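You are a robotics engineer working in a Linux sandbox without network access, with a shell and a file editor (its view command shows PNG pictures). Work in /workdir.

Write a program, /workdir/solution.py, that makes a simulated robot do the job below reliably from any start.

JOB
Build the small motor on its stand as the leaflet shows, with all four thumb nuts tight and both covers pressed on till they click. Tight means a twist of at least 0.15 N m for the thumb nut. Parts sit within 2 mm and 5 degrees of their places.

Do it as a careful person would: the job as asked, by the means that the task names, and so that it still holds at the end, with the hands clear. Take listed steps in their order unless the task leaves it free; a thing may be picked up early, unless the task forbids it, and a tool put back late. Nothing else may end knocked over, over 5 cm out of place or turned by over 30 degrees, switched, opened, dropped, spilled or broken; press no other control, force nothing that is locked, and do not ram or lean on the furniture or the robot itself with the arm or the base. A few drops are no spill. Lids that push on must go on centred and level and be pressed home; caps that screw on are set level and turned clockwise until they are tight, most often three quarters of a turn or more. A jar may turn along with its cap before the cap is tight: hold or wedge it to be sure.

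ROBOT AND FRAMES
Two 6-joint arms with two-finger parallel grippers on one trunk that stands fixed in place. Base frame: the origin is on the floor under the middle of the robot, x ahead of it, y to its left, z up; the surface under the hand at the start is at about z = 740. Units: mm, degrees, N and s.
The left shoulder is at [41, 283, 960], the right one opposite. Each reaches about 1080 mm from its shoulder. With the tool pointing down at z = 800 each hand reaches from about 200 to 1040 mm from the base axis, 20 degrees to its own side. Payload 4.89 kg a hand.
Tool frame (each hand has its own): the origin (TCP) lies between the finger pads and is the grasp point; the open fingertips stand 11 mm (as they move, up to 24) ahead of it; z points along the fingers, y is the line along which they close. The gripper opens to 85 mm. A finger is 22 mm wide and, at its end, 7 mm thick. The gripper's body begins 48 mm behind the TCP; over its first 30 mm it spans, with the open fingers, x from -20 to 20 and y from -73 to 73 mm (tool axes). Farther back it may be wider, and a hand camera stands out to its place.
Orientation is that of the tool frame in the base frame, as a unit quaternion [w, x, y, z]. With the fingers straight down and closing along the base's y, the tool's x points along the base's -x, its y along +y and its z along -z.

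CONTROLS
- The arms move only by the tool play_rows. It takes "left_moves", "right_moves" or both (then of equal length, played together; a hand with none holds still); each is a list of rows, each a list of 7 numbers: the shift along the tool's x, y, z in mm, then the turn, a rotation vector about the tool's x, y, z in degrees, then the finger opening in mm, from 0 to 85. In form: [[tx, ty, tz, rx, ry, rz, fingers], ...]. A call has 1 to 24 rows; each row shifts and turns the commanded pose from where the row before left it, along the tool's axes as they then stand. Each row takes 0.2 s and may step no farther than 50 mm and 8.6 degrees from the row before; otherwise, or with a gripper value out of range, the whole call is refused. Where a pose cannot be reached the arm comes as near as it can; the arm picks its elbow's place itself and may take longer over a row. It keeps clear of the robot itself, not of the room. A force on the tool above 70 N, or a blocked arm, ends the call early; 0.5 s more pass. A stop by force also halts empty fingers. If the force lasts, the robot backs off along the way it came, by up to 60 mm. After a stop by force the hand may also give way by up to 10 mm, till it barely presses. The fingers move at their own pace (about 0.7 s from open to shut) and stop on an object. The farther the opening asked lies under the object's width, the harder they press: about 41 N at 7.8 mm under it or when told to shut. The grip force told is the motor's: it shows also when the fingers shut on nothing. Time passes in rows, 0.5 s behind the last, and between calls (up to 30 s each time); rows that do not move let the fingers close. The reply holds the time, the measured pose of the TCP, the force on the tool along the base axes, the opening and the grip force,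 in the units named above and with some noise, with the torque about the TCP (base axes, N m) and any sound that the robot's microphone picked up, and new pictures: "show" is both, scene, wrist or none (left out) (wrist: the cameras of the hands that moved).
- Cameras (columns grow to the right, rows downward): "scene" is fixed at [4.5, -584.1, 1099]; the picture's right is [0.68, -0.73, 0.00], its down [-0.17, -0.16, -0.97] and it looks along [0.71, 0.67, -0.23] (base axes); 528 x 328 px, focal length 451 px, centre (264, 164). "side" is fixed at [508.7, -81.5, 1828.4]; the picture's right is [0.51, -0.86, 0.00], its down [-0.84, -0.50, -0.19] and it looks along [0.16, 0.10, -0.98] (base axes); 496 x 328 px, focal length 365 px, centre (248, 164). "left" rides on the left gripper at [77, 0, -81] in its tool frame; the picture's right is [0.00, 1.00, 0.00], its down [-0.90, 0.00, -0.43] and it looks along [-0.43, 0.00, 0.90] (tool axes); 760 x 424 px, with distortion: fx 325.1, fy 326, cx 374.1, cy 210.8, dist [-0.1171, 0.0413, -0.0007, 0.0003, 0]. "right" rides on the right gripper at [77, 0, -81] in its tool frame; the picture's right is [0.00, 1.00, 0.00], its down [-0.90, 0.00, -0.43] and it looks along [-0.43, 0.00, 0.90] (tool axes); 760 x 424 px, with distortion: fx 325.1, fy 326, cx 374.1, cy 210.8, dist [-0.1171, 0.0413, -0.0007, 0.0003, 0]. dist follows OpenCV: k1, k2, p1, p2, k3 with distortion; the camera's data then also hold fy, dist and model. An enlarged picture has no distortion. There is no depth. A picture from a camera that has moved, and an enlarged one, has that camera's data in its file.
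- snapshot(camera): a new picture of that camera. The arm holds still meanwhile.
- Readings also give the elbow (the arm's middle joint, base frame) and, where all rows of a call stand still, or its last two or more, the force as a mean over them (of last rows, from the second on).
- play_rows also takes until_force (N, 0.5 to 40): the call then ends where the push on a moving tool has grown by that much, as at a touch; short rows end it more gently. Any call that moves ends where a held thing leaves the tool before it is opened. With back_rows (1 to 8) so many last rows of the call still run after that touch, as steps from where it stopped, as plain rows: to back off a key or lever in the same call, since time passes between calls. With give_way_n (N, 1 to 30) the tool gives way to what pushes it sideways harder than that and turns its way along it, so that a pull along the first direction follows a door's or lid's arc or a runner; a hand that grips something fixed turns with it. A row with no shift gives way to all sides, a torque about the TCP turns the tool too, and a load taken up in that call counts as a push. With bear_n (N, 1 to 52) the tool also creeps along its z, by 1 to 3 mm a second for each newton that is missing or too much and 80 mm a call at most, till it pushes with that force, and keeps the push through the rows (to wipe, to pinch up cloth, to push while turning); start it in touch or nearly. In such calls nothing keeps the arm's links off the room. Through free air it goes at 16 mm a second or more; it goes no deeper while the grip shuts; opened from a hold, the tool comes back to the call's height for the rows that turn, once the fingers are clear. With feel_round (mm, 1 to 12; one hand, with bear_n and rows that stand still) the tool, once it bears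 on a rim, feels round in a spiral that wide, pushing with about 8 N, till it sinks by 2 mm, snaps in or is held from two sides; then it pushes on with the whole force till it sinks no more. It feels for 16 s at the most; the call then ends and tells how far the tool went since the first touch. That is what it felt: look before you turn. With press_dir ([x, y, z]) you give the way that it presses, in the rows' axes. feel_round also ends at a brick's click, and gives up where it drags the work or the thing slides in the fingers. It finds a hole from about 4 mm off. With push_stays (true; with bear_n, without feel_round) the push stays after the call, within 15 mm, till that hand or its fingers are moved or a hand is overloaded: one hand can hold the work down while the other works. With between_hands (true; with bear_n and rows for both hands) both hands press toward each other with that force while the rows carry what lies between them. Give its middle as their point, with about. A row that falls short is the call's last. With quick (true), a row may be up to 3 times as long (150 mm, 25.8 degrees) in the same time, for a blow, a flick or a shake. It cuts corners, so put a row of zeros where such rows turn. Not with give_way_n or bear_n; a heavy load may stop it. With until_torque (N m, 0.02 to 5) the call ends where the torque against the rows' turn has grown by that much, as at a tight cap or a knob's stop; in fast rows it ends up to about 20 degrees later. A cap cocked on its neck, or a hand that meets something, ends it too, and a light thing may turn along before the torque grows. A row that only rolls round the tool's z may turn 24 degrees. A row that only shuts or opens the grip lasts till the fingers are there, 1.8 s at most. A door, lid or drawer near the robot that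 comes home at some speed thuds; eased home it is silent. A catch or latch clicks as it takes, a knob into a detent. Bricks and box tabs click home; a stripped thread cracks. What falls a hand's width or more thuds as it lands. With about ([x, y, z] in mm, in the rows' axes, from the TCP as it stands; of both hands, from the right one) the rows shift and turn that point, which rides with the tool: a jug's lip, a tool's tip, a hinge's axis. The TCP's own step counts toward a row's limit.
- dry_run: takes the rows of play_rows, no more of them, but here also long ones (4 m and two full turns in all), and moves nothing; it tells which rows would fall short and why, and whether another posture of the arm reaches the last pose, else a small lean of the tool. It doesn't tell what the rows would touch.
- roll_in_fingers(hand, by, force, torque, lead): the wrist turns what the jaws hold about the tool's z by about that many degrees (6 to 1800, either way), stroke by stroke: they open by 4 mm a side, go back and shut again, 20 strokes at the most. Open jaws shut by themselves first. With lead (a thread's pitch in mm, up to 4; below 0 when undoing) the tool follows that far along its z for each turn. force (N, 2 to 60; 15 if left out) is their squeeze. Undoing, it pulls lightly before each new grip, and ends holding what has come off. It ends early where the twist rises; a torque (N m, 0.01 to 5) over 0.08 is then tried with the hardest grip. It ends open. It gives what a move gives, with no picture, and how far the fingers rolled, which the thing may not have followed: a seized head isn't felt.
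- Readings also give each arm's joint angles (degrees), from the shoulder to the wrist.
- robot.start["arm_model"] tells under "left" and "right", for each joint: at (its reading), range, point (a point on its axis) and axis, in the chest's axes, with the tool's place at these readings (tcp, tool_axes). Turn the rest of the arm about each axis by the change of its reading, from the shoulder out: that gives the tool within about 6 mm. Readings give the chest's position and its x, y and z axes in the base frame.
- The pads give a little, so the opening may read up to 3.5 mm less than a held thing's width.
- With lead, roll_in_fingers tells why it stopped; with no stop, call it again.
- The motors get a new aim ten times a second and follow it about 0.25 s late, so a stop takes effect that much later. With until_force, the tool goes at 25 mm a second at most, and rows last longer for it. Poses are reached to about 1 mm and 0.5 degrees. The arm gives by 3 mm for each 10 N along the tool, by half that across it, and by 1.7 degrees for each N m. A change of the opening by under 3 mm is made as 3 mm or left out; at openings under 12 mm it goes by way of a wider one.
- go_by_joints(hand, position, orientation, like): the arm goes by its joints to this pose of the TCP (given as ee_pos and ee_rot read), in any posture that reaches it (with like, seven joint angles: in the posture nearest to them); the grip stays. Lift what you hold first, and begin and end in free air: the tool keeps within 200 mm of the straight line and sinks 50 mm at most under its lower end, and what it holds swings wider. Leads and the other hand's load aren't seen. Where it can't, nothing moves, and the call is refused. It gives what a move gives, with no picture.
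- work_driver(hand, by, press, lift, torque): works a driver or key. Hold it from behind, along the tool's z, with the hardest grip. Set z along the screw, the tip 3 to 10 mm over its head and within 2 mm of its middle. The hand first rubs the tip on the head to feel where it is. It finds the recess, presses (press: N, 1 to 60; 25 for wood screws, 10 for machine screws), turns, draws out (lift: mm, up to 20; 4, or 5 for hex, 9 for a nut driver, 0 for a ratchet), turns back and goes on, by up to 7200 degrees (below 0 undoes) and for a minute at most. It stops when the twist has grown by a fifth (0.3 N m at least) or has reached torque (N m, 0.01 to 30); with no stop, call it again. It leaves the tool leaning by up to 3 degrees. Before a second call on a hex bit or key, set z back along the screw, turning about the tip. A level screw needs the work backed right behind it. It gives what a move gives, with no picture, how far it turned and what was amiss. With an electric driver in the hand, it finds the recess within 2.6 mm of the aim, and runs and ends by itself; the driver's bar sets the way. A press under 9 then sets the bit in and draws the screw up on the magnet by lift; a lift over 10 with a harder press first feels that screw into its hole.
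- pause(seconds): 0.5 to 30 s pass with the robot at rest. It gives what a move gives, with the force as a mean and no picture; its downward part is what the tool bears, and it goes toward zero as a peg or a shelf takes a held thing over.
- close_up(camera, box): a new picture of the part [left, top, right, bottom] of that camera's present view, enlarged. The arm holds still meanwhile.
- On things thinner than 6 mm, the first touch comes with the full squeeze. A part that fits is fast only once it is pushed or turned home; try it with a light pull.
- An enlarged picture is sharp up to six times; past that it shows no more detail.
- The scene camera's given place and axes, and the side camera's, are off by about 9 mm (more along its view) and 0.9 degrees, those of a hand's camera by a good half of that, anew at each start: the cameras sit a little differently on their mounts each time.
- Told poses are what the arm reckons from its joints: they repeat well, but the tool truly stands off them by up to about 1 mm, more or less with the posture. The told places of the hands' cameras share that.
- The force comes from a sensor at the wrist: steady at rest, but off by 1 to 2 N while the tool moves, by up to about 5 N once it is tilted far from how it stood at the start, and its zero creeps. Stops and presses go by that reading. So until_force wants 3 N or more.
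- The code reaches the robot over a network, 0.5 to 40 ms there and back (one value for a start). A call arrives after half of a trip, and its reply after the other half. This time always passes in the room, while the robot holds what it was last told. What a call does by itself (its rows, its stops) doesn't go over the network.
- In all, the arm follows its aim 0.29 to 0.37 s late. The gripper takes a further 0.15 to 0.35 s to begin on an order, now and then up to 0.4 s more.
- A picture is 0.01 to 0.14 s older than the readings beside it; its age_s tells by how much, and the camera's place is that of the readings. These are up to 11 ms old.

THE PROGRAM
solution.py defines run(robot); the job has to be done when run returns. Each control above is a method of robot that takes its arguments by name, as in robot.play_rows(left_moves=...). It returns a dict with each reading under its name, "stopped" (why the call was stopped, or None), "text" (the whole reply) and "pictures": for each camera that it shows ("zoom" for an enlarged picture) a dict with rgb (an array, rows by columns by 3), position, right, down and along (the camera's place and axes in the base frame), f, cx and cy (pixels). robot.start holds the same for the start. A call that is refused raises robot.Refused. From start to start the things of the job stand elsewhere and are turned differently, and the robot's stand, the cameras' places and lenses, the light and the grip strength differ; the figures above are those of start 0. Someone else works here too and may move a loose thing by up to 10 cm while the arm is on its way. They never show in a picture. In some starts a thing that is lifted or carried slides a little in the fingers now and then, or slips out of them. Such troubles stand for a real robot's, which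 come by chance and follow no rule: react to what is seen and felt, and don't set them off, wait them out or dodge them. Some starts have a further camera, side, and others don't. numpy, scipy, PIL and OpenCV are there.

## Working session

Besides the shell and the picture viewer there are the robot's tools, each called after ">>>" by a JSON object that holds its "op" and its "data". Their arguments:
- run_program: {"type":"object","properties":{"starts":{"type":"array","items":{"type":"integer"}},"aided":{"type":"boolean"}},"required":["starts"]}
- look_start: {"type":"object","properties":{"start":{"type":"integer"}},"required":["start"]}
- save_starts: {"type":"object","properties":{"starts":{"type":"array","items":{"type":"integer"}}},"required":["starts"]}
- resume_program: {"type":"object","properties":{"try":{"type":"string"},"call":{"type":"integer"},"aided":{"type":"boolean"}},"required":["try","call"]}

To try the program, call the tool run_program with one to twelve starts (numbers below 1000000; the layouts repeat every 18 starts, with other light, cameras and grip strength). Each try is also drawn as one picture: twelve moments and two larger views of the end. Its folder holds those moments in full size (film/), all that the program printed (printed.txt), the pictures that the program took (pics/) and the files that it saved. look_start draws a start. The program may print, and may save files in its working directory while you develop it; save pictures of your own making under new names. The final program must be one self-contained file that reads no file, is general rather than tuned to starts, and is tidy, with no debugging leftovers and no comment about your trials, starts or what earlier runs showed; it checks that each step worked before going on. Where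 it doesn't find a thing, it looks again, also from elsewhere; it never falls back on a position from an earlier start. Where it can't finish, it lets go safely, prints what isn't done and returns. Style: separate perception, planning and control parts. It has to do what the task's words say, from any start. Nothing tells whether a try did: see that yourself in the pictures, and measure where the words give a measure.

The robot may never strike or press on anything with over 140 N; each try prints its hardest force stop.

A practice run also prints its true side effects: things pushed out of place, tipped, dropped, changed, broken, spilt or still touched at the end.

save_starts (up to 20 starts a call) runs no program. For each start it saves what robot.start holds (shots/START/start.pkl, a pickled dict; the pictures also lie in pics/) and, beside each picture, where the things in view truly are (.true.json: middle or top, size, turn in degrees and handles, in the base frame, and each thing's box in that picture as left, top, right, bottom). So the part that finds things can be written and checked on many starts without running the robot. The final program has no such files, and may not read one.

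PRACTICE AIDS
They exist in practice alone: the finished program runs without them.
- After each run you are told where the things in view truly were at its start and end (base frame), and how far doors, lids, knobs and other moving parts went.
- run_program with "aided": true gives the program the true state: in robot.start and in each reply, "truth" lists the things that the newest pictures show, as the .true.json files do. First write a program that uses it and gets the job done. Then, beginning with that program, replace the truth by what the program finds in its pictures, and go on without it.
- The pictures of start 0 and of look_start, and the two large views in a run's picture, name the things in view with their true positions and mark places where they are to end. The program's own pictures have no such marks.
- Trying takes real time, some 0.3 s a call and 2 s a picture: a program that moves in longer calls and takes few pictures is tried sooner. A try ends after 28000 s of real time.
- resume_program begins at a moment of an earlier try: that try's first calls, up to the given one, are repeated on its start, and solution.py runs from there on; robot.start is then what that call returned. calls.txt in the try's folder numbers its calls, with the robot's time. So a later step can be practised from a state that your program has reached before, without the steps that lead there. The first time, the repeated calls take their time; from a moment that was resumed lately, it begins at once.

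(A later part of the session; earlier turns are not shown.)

```bash
cd /workdir && ls dev dev/src runs | head -150 && wc -l dev/src/*.py
```

```text
dev:
base.py
build.py
cal0.py
cal1.py
cal2.py
cal_left.pkl
dbg.py
dbg0.py
dims.py
dims2.py
ed.py
fd.py
fingers.pkl
leaflets.pkl
lib.py
lies.pkl
lies2.pkl
map_013_start2.pkl
map_016_start1.pkl
map_016_start10.pkl
map_016_start13.pkl
map_016_start3.pkl
map_016_start5.pkl
mont.py
old
pm.py
src
stands.py
t_cap.py
t_col.py
t_det.py
t_ik.py
t_l2.py
t_l3.py
t_lf.py
t_lie.py
t_mod.py
t_mod2.py
t_mod3.py
t_none.py
t_nut.py
t_p2.py
t_plan.py
t_plan2.py
t_post.py
t_res.py
t_show.py
t_st2.py
t_st3.py
t_stray.py
t_sv.py
t_sv2.py
t_sv3.py
t_v.py
truth.py
which.py
x1.py
x2.py
x3.py
x4.py
x5.py
x6.py
x7.py
x8.py

dev/src:
10_geometry.py
20_models.py
30_vision.py
35_detect.py
36_fallen.py
40_planning.py
45_rescue.py
50_control.py
60_scout.py
70_build.py

runs:
002_start0
003_start0
004_start0
005_start0
006_start0
007_start10
007_start3
008_start0
009_start0
010_start0
011_start0
012_start0
013_start1
013_start2
014_start1
015_start1
016_start1
016_start10
016_start13
016_start3
016_start5
017_start10
018_start10
019_start10
020_start0
020_start12
020_start14
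020_start15
020_start16
020_start2
020_start4
020_start5
020_start6
020_start7
020_start8
020_start9
021_start0
021_start1
021_start10
021_start11
021_start13
021_start16
021_start17
021_start3
021_start5
021_start7
021_start8
021_start9
022_start0
022_start1
022_start10
022_start11
022_start2
022_start3
022_start4
022_start5
022_start6
022_start7
022_start8
022_start9
   221 dev/src/10_geometry.py
   221 dev/src/20_models.py
   224 dev/src/30_vision.py
   273 dev/src/35_detect.py
   135 dev/src/36_fallen.py
   344 dev/src/40_planning.py
   149 dev/src/45_rescue.py
   230 dev/src/50_control.py
   283 dev/src/60_scout.py
   311 dev/src/70_build.py
  2391 total
```

```bash
cd /workdir && cat dev/src/60_scout.py
```

```text
# =================================================================================================
# The job: what is known of the bench
# =================================================================================================

class Bench:
    def __init__(self):
        self.stand = self.leaflet = self.post = None
        self.loose = []
        self.fitted = []  # the seats that have their parts
        self.letdowns = []  # the points that were looked at or reached for in vain

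    def motor(self, stand, without=None):
        return [(STAND, stand)] + [(seat.kind.shape, seat.pose(stand)) for seat in self.fitted if seat is not without]

    def fixtures(self, without=None):
        things = self.motor(self.stand, without) if self.stand else []
        if self.leaflet:
            things += [(LEAFLET_SHEET, self.leaflet @ LEAFLET_FRONT), (LEAFLET_FLOOR, self.leaflet)]
        return things + ([(POST.shape, self.post)] if self.post else [])

    def obstacles(self, without=None):
        return self.fixtures(without) + [(part.kind.shape, part.pose) for part in self.loose if part is not without]

    def wanted(self, kind):
        return kind.count - sum(seat.kind is kind for seat in self.fitted)

    def likeliest(self, kind):
        """The loose parts of a kind, no more of them than there can be."""
        return sorted((part for part in self.loose if part.kind is kind), key=lambda p: -p.score)[:self.wanted(kind)]

    def missing(self):
        return [kind for kind in KINDS if len(self.likeliest(kind)) < self.wanted(kind)]

    def next_seat(self):
        return first_of(seat for seat in SEATS if seat not in self.fitted)

    def letdowns_near(self, point, radius):
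        return sum(np.linalg.norm((other - point)[:2]) < radius for other in self.letdowns)

    def forget(self, view):
        """Forgets the parts that a wide picture shows to have gone."""
        view = among(view, self.fixtures())
        colours = colour_map(view)
        self.loose = [part for part in self.loose if not has_gone(view, colours, part)]

    def survey(self, view):
        """Takes in a wide picture of the bench as it is at first, with all parts upright."""
        self.forget(view)
        for seen in detect(among(view, self.fixtures()), KINDS + [POST] * (self.post is None)):
            known = [p for p in self.loose if np.linalg.norm((p.pose.p - seen.pose.p)[:2]) < 6 + p.kind.radius / 2]
            if seen.kind is POST:
                self.post = seen.pose
            elif all(seen.score > part.score for part in known):
                self.loose = [part for part in self.loose if part not in known] + [seen]

    def clues(self, view):
        """(kind, middle) for each place in a wide picture where a missing part may be."""
        self.forget(view)
        things = self.fixtures() + [(kind.shape, part.pose) for kind in KINDS for part in self.likeliest(kind)]
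        standing = [(part.kind, part.middle) for part in detect(among(view, things), self.missing())]
        return standing + [(kind, middle) for kind in self.missing() for middle in strays(view, things, kind)[:3]]

    def add(self, part):
        """Takes in a part that has been seen closely; it may lie in the seat that is to be filled next."""
        seat = self.next_seat()
        if seat.kind is part.kind and seat.holds(part.pose, self.stand):
            self.fitted.append(seat)
        else:
            self.loose.append(part)


# =================================================================================================
# The job: getting about and looking
# =================================================================================================

LOOKOUTS = [(-30, 140, 35), (-30, -140, -35), (-30, -420, 35), (-30, 420, -35), (-220, -150, 0), (-220, 150, 0),
            (130, -280, -35), (130, 280, 35), (-220, -440, -35), (-220, 440, 35), (130, -520, 0), (130, 520, 0),
            (-20, 200, -80), (-20, -200, 80), (-100, 0, 0), (-60, -700, -20), (-60, 700, 20)]  # x, y from the stand; yaw
AXES = np.vstack([np.eye(3), -np.eye(3)])


class Scout:
    """Takes the empty hands about, and keeps what is known of the bench up to date with their cameras."""

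    def __init__(self, robot):
        self.arms = {side: Arm(robot, side) for side in SIDES}
        self.arm = self.arms["left"]  # the one at work
        self.bench = Bench()

    def go(self, arm, target):
        """Rises and goes to a pose at a safe height, by the front of the bench if the straight way isn't clear."""
        arm.rise()
        if passable(arm.side, arm.tool, target, 85.0, self.bench.fixtures()):
            arm.move(target)
        else:
            arm.move(Pose((640, (arm.tool.p[1] + target.p[1]) / 2, 1000), hand_down()), target)

    def park(self, arm):
        home = Pose((560, 640 * SIDES[arm.side], 1000), hand_down())
        if np.linalg.norm(arm.tool.p - home.p) > 30:
            self.go(arm, home)

    def travel(self, side, target, opening=85.0):
        """Sets a hand to work at a pose at a safe height, with the other one out of the way."""
        for other in self.arms.values():
            if other.side != side:
                self.park(other)
        self.arm = self.arms[side]
        self.arm.rise()
        self.arm.opening = opening
        self.go(self.arm, target)
        return self.arm

    def hover(self, side, tool, opening):
        return self.travel(side, tool.raised(max(HOVER_Z - tool.p[2], 15)), opening)

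    def look_from(self, side, spot, height, yaw=0.0):
        """Brings a hand as near to this place as it may go."""
        place, shoulder = vec(*spot[:2], height), vec(60, 420 * SIDES[side], height)
        for back, lean in itertools.product(range(0, 600, 20), (0.0, 8.0)):
            tool = Pose(place + back * unit(shoulder - place), hand_down(yaw, lean))
            if reaches(side, tool, 10) and clearance(side, tool, 85, self.bench.fixtures()) > 20:
                return self.travel(side, tool)
        raise Trouble("there is no place to look from")

    def sides(self, spot=None):
        """The handier hand first: the one on a spot's side of the bench, else the one at work."""
        aside = 0 if spot is None else spot[1] - self.bench.stand.p[1]
        handier = self.arm.side if abs(aside) < 160 else "left" if aside > 0 else "right"
        return sorted(SIDES, key=lambda side: side != handier)

    def look_round(self, spot, yaw=0.0):
        return self.look_from(self.sides(spot)[0], spot, 1030, yaw).overview()

    def lookouts(self):
        return [(self.bench.stand.p + (x, y, 0), yaw) for x, y, yaw in LOOKOUTS]

    # ---- getting to know the bench

    def find_stand(self):
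        found = [find_stand(arm.view(arm.lens)) for arm in self.arms.values()]
        for spot in [(720, 100), (800, -50), (800, 250), (600, 100)]:
            if max(score for score, _ in found) < 0.85:
                found.append(find_stand(self.travel("left", Pose((*spot, 1060), hand_down(0, 8))).snapshot()))
        score, stand = max(found, key=lambda f: f[0])
        note("stand", score, stand)
        if score < 0.7:
            raise Stuck("the stand isn't to be seen")
        return stand

    def calibrate(self, arm):
        """Finds how the camera truly sits on the hand, from its own pads and the stand; and so the stand."""
        pads, views, guess = [], [], self.bench.stand
        for opening in (85.0, 12.0):
            if abs(arm.width - opening) > 1:
                arm.set_opening(opening, rest=2)
            view = arm.close_up((190, 205, 570, 417))
            view.screens = []
            pads.append((view, pad_shape(arm.width)))
        arm.mount = fit_mount(pads)
        for yaw in (30 * SIDES[arm.side], -30 * SIDES[arm.side]):
            self.look_from(arm.side, guess.p + (10, 0, 0), 950, yaw)
            if not views:
                guess = locate_stand(arm.look_at(guess.apply(MOTOR_BOUNDS), 40), guess)
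            views.append(arm.look_at(guess.apply(MOTOR_BOUNDS), 8))
        arm.mount, arm.stand, support = fit_mount_and_stand(pads, views, arm.mount, guess)
        note("joint", arm.side, arm.mount, support, arm.stand)
        return support

    def get_ready(self):
        """Finds the stand, the cameras' true places, the leaflet and the loose parts."""
        bench, views = self.bench, []
        bench.stand = self.find_stand()
        for side, dy in (("right", -270), ("left", 290)):
            own = [self.look_from(side, bench.stand.p + (dx, dy, 0), 1060).overview() for dx in (-130, 70)]
            if not any(self.calibrate(self.arm) > 0.6 for _ in range(3)):
                raise Stuck("the stand isn't seen clearly")
            for view in own:
                view.pose = view.told @ self.arm.mount
            bench.stand, views = self.arm.stand.raised(TABLE_Z - self.arm.level), views + own
        views.append(self.look_from("left", bench.stand.p + (70, 0, 0), 1060).overview())
        bench.leaflet = find_leaflet(self.arm.snapshot(), bench.stand)[1]
        note("leaflet", bench.stand.local(bench.leaflet.p), bench.leaflet.yaw)
        views.append(self.look_from("left", bench.stand.p + (-130, 0, 0), 1060).overview())
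        for view in reversed(views):
            bench.survey(view)
        for spot, yaw in self.lookouts()[:8]:
            if bench.missing():
                bench.survey(self.look_round(spot, yaw))
        note("post", bench.post, "parts", [(p.kind, p.pose.p[:2].round(), p.score) for p in bench.loose])
        if bench.missing():
            self.seek(bench.stand.p)

    # ---- finding a part again

    def inspect(self, kind, point, least=0.45):
        """Looks at a point from several sides; returns whether a part of this kind was found to lie there."""
        bench, seat = self.bench, self.bench.next_seat()
        others = [part for part in bench.loose if np.linalg.norm(part.middle - point) > 10]
        things = bench.fixtures() + [(part.kind.shape, part.pose) for part in others]
        posts = {side: [plan_view(side, point, 8 + kind.bulk / 2, bearings, things) for bearings in BEARINGS]
                 for side in self.sides(point)}
        side = min(posts, key=lambda s: posts[s].count(None))
        box = point + 0.9 * kind.bulk * AXES
        views = [self.travel(side, tool).look_at(box, 10) for tool in filter(None, posts[side])]
        if len(views) < 2:
            views.append(self.look_from(side, point, point[2] + 200).look_at(box, 10))
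        seated = seat.pose(self.arm.stand).raised(seat.rest / 2)
        guesses = [seated] * bool(seat.kind is kind and np.linalg.norm(seated.apply(kind.middle) - point) < 25)
        fit = fit_fallen([among(view, things) for view in views], kind, point, guesses)
        note(" inspected", kind, point, len(views), "views", fit and (fit.pose, fit.pose.tilt, fit.support, fit.count, shows_its_colour(views, kind, fit.pose)))
        if fit is None or fit.support < least or not shows_its_colour(views, kind, fit.pose):
            bench.letdowns.append(point)
            return False
        bench.loose = others
        bench.add(Part(kind, at_rest(kind, fit.pose.shifted(bench.stand.p - self.arm.stand.p), bench.stand), 1.0))
        note("  ->", "seated" if seat in bench.fitted else (bench.loose[-1].pose, bench.loose[-1].pose.tilt, bench.loose[-1].stands))
        return True

    def seek(self, spot, patience=2, least=0.45):
        """Looks round a spot, and then from one place after another till every part is accounted for."""
        bench, seat = self.bench, self.bench.next_seat()
        lookouts = sorted(self.lookouts(), key=lambda lookout: np.linalg.norm((lookout[0] - spot)[:2]))
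        for number, (place, yaw) in enumerate([(spot, 0.0)] + lookouts):
            clues = bench.clues(self.look_round(place, yaw))
            note("looked", place[:2], "missing", bench.missing(), "clues", [(k, p.round()) for k, p in clues])
            if number == 4 and seat:
                clues.append((seat.kind, seat.middle(bench.stand)))
            for kind, point in clues:
                if kind in bench.missing() and bench.letdowns_near(point, 15) < patience:
                    self.inspect(kind, point, least)
            if not bench.missing():
                return

    # ---- close looks

    def see_motor(self, otherwise):
        """The stand's frame as the front end shield now lies in it, seen from where the hand is."""
        arm = self.arm
        view = arm.look_at(arm.stand.apply(MOTOR_BOUNDS), 8)
        if arm.load:
            view = among(view, [(arm.load.kind.shape, view.tool @ arm.load.grip.held)])
        fit = fit_motor(view, self.bench.fitted, arm.stand, (1, 1, 0.5, 0, 0, 0.3))
        note(" motor", fit.values, fit.support, fit.count)
        return fit.pose if fit.count > 100 and fit.support > 0.5 else otherwise

    def see_load(self, thorough=False):
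        """Finds the held part's pose in the fingers anew; returns whether it has slid or swung there."""
        arm, load = self.arm, self.arm.load
        view = arm.look_at(hull(load.kind, arm.tool @ load.gripped), 10)
        spread = (0.5, 0.3, 0.3, 0.3, 0.3, 1.0 * bool(load.kind.period))
        fit = fit_in_hand(view, load.kind, load.gripped, load.grip.pivot, spread)
        note(" load", fit.values, fit.support, fit.count)
        load.grip.held = fit.pose
        if thorough or fit.support < 0.8 * load.support or np.linalg.norm(fit.values[:3]) > 0.8:
            wide = search_in_hand(view, load.kind, load.gripped, load.grip.pivot)
            note(" load, wide", load.gripped.inverse() @ wide.pose, wide.support, wide.count, has_slid(view, load.kind, load.gripped, wide.pose))
            if wide.support > fit.support + 0.08 and has_slid(view, load.kind, load.gripped, wide.pose):
                load.grip.held, load.gripped, load.support = wide.pose, wide.pose, wide.support
                return True
        return False

    def see_seated(self, seat):
        """How far above its place a part stands on the motor; None if it isn't seen there."""
        stand = self.see_motor(self.arm.stand)
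        place = seat.pose(stand)
        view = among(self.arm.look_at(hull(seat.kind, place), 12), self.bench.motor(stand, without=seat))
        fit = fit_seated(view, seat.kind, place, seat.entry)
        note(" seated", fit.pose.p - place.p, fit.values[5], fit.support, fit.count)
        return fit.pose.p[2] - place.p[2] if fit.support > 0.48 else None

    def verify(self, seat):
        """Looks whether a part lies in its seat; if it is found to lie otherwise, it counts as loose again."""
        bench, height = self.bench, self.see_seated(seat)
        if height is None or not seat.allows(height):
            note("DOUBT", seat.kind)
            bench.fitted.remove(seat)
            if not self.inspect(seat.kind, seat.middle(bench.stand)):
                self.seek(seat.middle(bench.stand))
            if seat not in bench.fitted and seat.kind in bench.missing():
                bench.fitted.append(seat)
```

```bash
cd /workdir && cat dev/src/70_build.py
```

```text
# =================================================================================================
# The job: building the motor
# =================================================================================================

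NUDGES = [(0, 0), (0, 0), (0.8, 0), (-0.8, 0), (0, 0.8), (0, -0.8)]  # aims tried in turn for a part that catches
NUT_SEATS = [seat for seat in SEATS if seat.kind is NUT]
NUT_TRAVEL = 4.75  # from the start of its thread to where a nut bears
ROUNDS = [(0.12, 12.5), (0.25, 5.0)]  # the nuts are tightened crosswise: N m, and degrees a row
MOST_MOVES = 24  # of parts, to fill one seat


class Builder(Scout):
    def __init__(self, robot):
        super().__init__(robot)
        self.mishaps = (Trouble, robot.Refused, ValueError)
        self.chance = np.random.default_rng(0)
        self.moves = 0  # made for the seat at hand
        self.to_do = []  # (what it is, how often it is tried, the step, its details)
        for seat in SEATS:
            self.to_do.append((f"fit the {seat.kind.name}", 12, self.fill, (seat,)))
            if seat is NUT_SEATS[-1]:
                self.to_do += [("tighten the thumb nuts", 3, self.tighten, (nut, twist, step))
                               for twist, step in ROUNDS for nut in NUT_SEATS]

    # ---- taking a part and putting it down

    def close_in(self, plan):
        """Brings the open fingers down round a part, looking at it on the way; returns its pose."""
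        grip, kind = plan.grip, plan.part.kind
        arm = self.hover(grip.side, grip.over(plan.source), grip.opening)
        pose = plan.source.raised(arm.level - TABLE_Z)
        for margin, reach, least in ((30, 5.0, 0.4), (12, 2.0, 0.3)):
            if arm.faces(pose.apply(kind.middle)):
                view = among(arm.look_at(hull(kind, pose), margin), self.bench.obstacles(plan.part))
                fit = fit_on_bench([view], kind, pose, reach)
                note(" on bench", fit.pose, fit.support, fit.count)
                if fit.support < (least if plan.part.stands else 0.7 * least):
                    raise Trouble("it isn't where it was")
                pose = fit.pose
            if arm.above(grip.over(pose)) > 3:
                arm.descend(grip.over(pose), max(75 - kind.height, 20))
        if grip.opening - grip.width < 8:
            arm.settle(grip.over(pose))
        arm.move(grip.tool(pose), step=5, rest=0, until_force=6)
        return pose

    def pick(self, plan):
        grip, kind, bench = plan.grip, plan.part.kind, self.bench
        note("plan", kind, "FITS" if plan.fits else "LAYS", grip.side, "lean", grip.lean, "width", grip.width, "depth", grip.depth, "tilt", plan.source.tilt, plan.goal.tilt, grip.tool(plan.source), grip.tool(plan.goal), plan.cost)
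        try:
            pose, arm = self.close_in(plan), self.arm
            arm.set_opening(0)
            note(" shut", arm.width, arm.force, arm.tool.p - grip.tool(pose).p)
            if abs(arm.width - grip.width) > 3.5:
                arm.set_opening(grip.opening)
                raise Trouble("the fingers missed it")
        except Trouble:
            bench.letdowns.append(plan.part.middle)
            raise
        finally:
            bench.loose.remove(plan.part)
        held = arm.tool.inverse() @ pose
        held = kind.around(held.apply(kind.middle) * (1, 0, 1), squared(held.R, 1, kind in BOXES))
        spread = (1, 0.3, 0.4, 0, 0, 1.5 * bool(kind.period)) if plan.part.stands else (1.2, 0.3, 1.2, 0, 1, 0)
        fit = fit_in_hand(arm.look_at(hull(kind, arm.tool @ held), 10), kind, held, grip.pivot, spread)
        note(" gripped", fit.values, fit.support, fit.count)
        grip.held = fit.pose
        arm.load = Load(kind, grip, pose, fit.pose, fit.support)

    def carry(self, goal):
        """Lifts the load over all that stands about and brings it above the goal."""
        arm, grip = self.arm, self.arm.load.grip
        arm.move(grip.aloft(arm.tool @ grip.held), grip.aloft(goal), step=30)
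        return self.see_load()

    def let_go(self):
        self.arm.set_opening(self.arm.width + 8)
        self.arm.rise()

    def set_down(self, goal):
        """Lays the load on the bench; if it has been turned over on the way, looks how it lies now."""
        arm, load, bench = self.arm, self.arm.load, self.bench
        self.carry(goal)
        goal = laid(load.grip, goal.R, vec(*goal.apply(load.kind.middle)[:2], arm.level))
        tool, middle = load.grip.tool(goal), goal.apply(load.kind.middle)
        try:
            arm.descend(tool.raised(6), 70)
            arm.lower(12, 1.5, 4)
            note(" set down", arm.tool.p - tool.p, arm.force)
            if arm.above(tool) > 4:
                raise Trouble("something was in the way")
        except Trouble:
            bench.letdowns.append(middle)
            raise
        self.let_go()
        if max(goal.tilt, load.source.tilt) < 1:
            bench.loose.append(Part(load.kind, upright((*goal.p[:2], TABLE_Z), goal.yaw), 1.0))
        elif not self.inspect(load.kind, middle):
            self.seek(middle)

    def put_away(self):
        """Frees the hand: lays the load down at a free place, or else where it came from."""
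        load, bench = self.arm.load, self.bench
        goal = plan_laying(load.grip, load.source.R, self.arm.tool @ load.grip.held, bench.stand, bench.obstacles(),
                           lambda pose: not bench.letdowns_near(pose.p, 50))
        self.set_down(goal or load.source)

    # ---- bringing a part to its seat

    def put_in(self, seat, yaw):
        """Brings the load to its seat and feels it home."""
        arm, grip, stand = self.arm, self.arm.load.grip, self.arm.stand
        slid = self.carry(seat.pose(stand, yaw))
        for attempt, nudge in enumerate(NUDGES):
            if slid and stance_cost(grip, seat.pose(self.bench.stand, yaw).raised(seat.rest), self.bench.obstacles(),
                                    min(grip.width + 8, 85), least=0.5) is None:
                raise Trouble("it has slid in the fingers")
            if attempt == 0:
                stand = self.see_motor(stand)
            arm.descend(grip.tool(seat.pose(stand, yaw)).raised(seat.entry + 10), 25)
            slid = self.see_load(thorough=attempt > 0)
            stand = self.see_motor(stand)
            tool = grip.tool(seat.pose(stand, yaw)).shifted((*nudge, 0))
            checkpoint(self, "over " + seat.kind.name)
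            arm.move(tool.raised(seat.entry + 2.5), step=6, rest=0, until_force=6)
            arm.settle(tool.raised(seat.entry + 2.5))
            note(" above", arm.tool.p - tool.p, arm.force)
            if arm.slide_home(tool, seat, feel_round=seat.firm and attempt > 0):
                return
            arm.shift(UP * (seat.entry + 10 - arm.above(tool)), 8)
        raise Trouble("it doesn't go home")

    def move_part(self, seat):
        """Moves one part: into the seat, or to the bench where that has to be done first."""
        bench = self.bench
        plan = plan_move(seat, bench, lambda: self.chance.random() * 2 * np.clip(self.moves - 4, 0, 6))
        if plan is None:
            part = bench.likeliest(seat.kind)[0]
            bench.loose.remove(part)
            bench.letdowns.append(part.middle)
            self.seek(part.middle)
            return
        self.pick(plan)
        if plan.fits:
            self.put_in(seat, plan.goal.yaw - seat.pose(bench.stand).yaw)
            bench.fitted.append(seat)
            self.let_go()
            checkpoint(self, "let go " + seat.kind.name)
            self.verify(seat)
        else:
            self.set_down(plan.goal)

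    def place(self, seat):
        bench = self.bench
        while seat not in bench.fitted:
            self.moves += 1
            checkpoint(self, "move " + seat.kind.name)
            if self.moves > MOST_MOVES:
                raise Stuck(f"the {seat.kind.name} can't be brought to its place")
            if bench.likeliest(seat.kind):
                self.move_part(seat)
            else:
                self.seek(self.arm.tool.p, patience=5, least=0.35)
                if seat not in bench.fitted and not bench.likeliest(seat.kind):
                    raise Stuck(f"the {seat.kind.name} isn't to be found")

    # ---- pressing and screwing

    def press_on(self, seat, limit):
        """Presses on a part's top with shut fingers; returns how far above its place it went."""
        bench = self.bench
        plan = plan_press(seat.pose(bench.stand).raised(seat.kind.height), self.sides(), bench.obstacles(seat))
        if plan is None:
            raise Trouble("no hand can press on it")
        grip, top = plan
        arm = self.hover(grip.side, grip.tool(top).raised(8), 0.0)
        tool = grip.tool(top.shifted(self.see_motor(arm.stand).p - bench.stand.p))
        arm.descend(tool.raised(seat.rest + 6), 15)
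        height = arm.press(limit).p[2] - tool.p[2]
        note(" pressed to", height)
        arm.rise()
        return height

    def press_lid(self):
        """One finger presses the lid on while the other holds the loose end shield down."""
        plan = plan_lid_press(self.bench.stand, self.sides())
        if plan is None:
            raise Trouble("no hand can press on it")
        side, yaw, lean = plan
        stand = self.arms[side].stand
        tool = lid_press_pose(stand, yaw, lean)
        arm = self.hover(side, tool, 85.0)
        arm.descend(tool.raised(10), 15)
        arm.press(66, stand.apply(0.66 * LID_POINT + 0.34 * RIM_POINT))
        arm.rise()
        note(" shield", fit_motor(arm.look_at(stand.apply(MOTOR_BOUNDS), 8), self.bench.fitted, stand, (3, 1, 2, 1, 4, 1)))

    def snap_on(self, seat):
        snaps = sum(arm.snaps for arm in self.arms.values())
        if seat.kind is LID:
            self.press_lid()
        else:
            self.press_on(seat, 55)
        height = self.see_seated(seat)
        if sum(arm.snaps for arm in self.arms.values()) == snaps and (height is None or height > 0.8):
            raise Trouble("it didn't click")

    def over_nut(self, seat):
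        """Brings open fingers round a nut, at the beginning of their swing."""
        bench = self.bench
        stroke = plan_stroke(seat.pose(bench.stand).p, self.sides(), bench.obstacles(seat))
        if stroke is None:
            raise Trouble("no hand can turn it")
        note(" stroke", stroke.grip.side, stroke.grip.lean, stroke.first, stroke.last)
        grip, stand = stroke.grip, self.arms[stroke.grip.side].stand
        arm = self.hover(grip.side, grip.tool(upright(seat.pose(stand).p, stroke.first)).raised(12), grip.width + 9)
        place = seat.pose(self.see_motor(stand))
        tool = grip.tool(upright(place.p, stroke.first))
        arm.descend(tool, 14)
        arm.settle(tool, 0.3, 8)
        return stroke, place

    def run_down(self, seat):
        """Turns a nut down till it nearly bears; one that bore alone would tip the end shield."""
        (stroke, place), gap = self.over_nut(seat), NUT_TRAVEL
        for _ in range(3):
            bears = self.arm.screw(stroke, 360 * (gap - 0.5) / PITCH, 24.0, 0.12)
            seen = nut_gap(self.arm.look_at(hull(NUT, place.raised(1)), 8), place)
            if bears or seen is None or seen < 1.0:
                break
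            gap = min(seen, NUT_TRAVEL)
        self.arm.rise()
        if seen is not None and seen > 1.8:
            raise Trouble("it doesn't run down its thread")

    def tighten(self, seat, twist, step):
        stroke, place = self.over_nut(seat)
        tight = self.arm.screw(stroke, 1000.0, step, twist)
        note(" gap", nut_gap(self.arm.look_at(hull(NUT, place), 8), place))
        self.arm.rise()
        if not tight:
            raise Trouble("it doesn't get tight")

    # ---- the whole job

    def fill(self, seat):
        """Brings a part to its seat and does what it needs there."""
        if seat in self.bench.fitted:
            self.look_from(self.arm.side, seat.middle(self.bench.stand), 980)
            self.verify(seat)
        self.place(seat)
        if seat.kind in (LID, COVER):
            self.snap_on(seat)
        elif seat.kind is NUT:
            self.run_down(seat)
        elif seat.kind is BEARING and not seat.firm and self.press_on(seat, 15) > 2:
            raise Trouble("it sticks")

    def recover(self):
        """After a trouble: frees the hand and looks at how things now stand."""
        spot = self.arm.tool.p
        if self.arm.load:
            self.put_away()
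        elif self.arm.opening < self.arm.width:
            self.let_go()
        self.seek(spot)

    def persist(self, tries, step, *details):
        """Does a step, and again after a trouble."""
        self.moves, self.bench.letdowns = 0, []
        for attempt in range(tries):
            try:
                if attempt:
                    self.recover()
                return step(*details)
            except self.mishaps as mishap:
                note("TROUBLE", details[0].kind, mishap, "at", self.arm.tool.p, "" if isinstance(mishap, Trouble) else traceback.format_exc())
                checkpoint(self, "trouble")
                trouble = mishap
        raise Stuck(trouble)

    def build(self):
        self.get_ready()
        checkpoint(self, "ready")
        while self.to_do:
            _, tries, step, details = self.to_do[0]
            self.persist(tries, step, *details)
            checkpoint(self, "done " + self.to_do[0][0])
            self.to_do.pop(0)

    def withdraw(self):
        """Lays down what the hand may hold and takes both hands out of the way."""
        for _ in range(3):
            with contextlib.suppress(*self.mishaps):
                if self.arm.load:
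                    self.put_away()
                for arm in self.arms.values():
                    self.park(arm)
                return


def run(robot):
    builder = Builder(robot)
    try:
        builder.build()
        print("The motor is built.")
    except (Stuck, *builder.mishaps) as trouble:
        print(f"Stopped: {trouble}. Not done: {', '.join(dict.fromkeys(step[0] for step in builder.to_do))}.")
    builder.withdraw()
```

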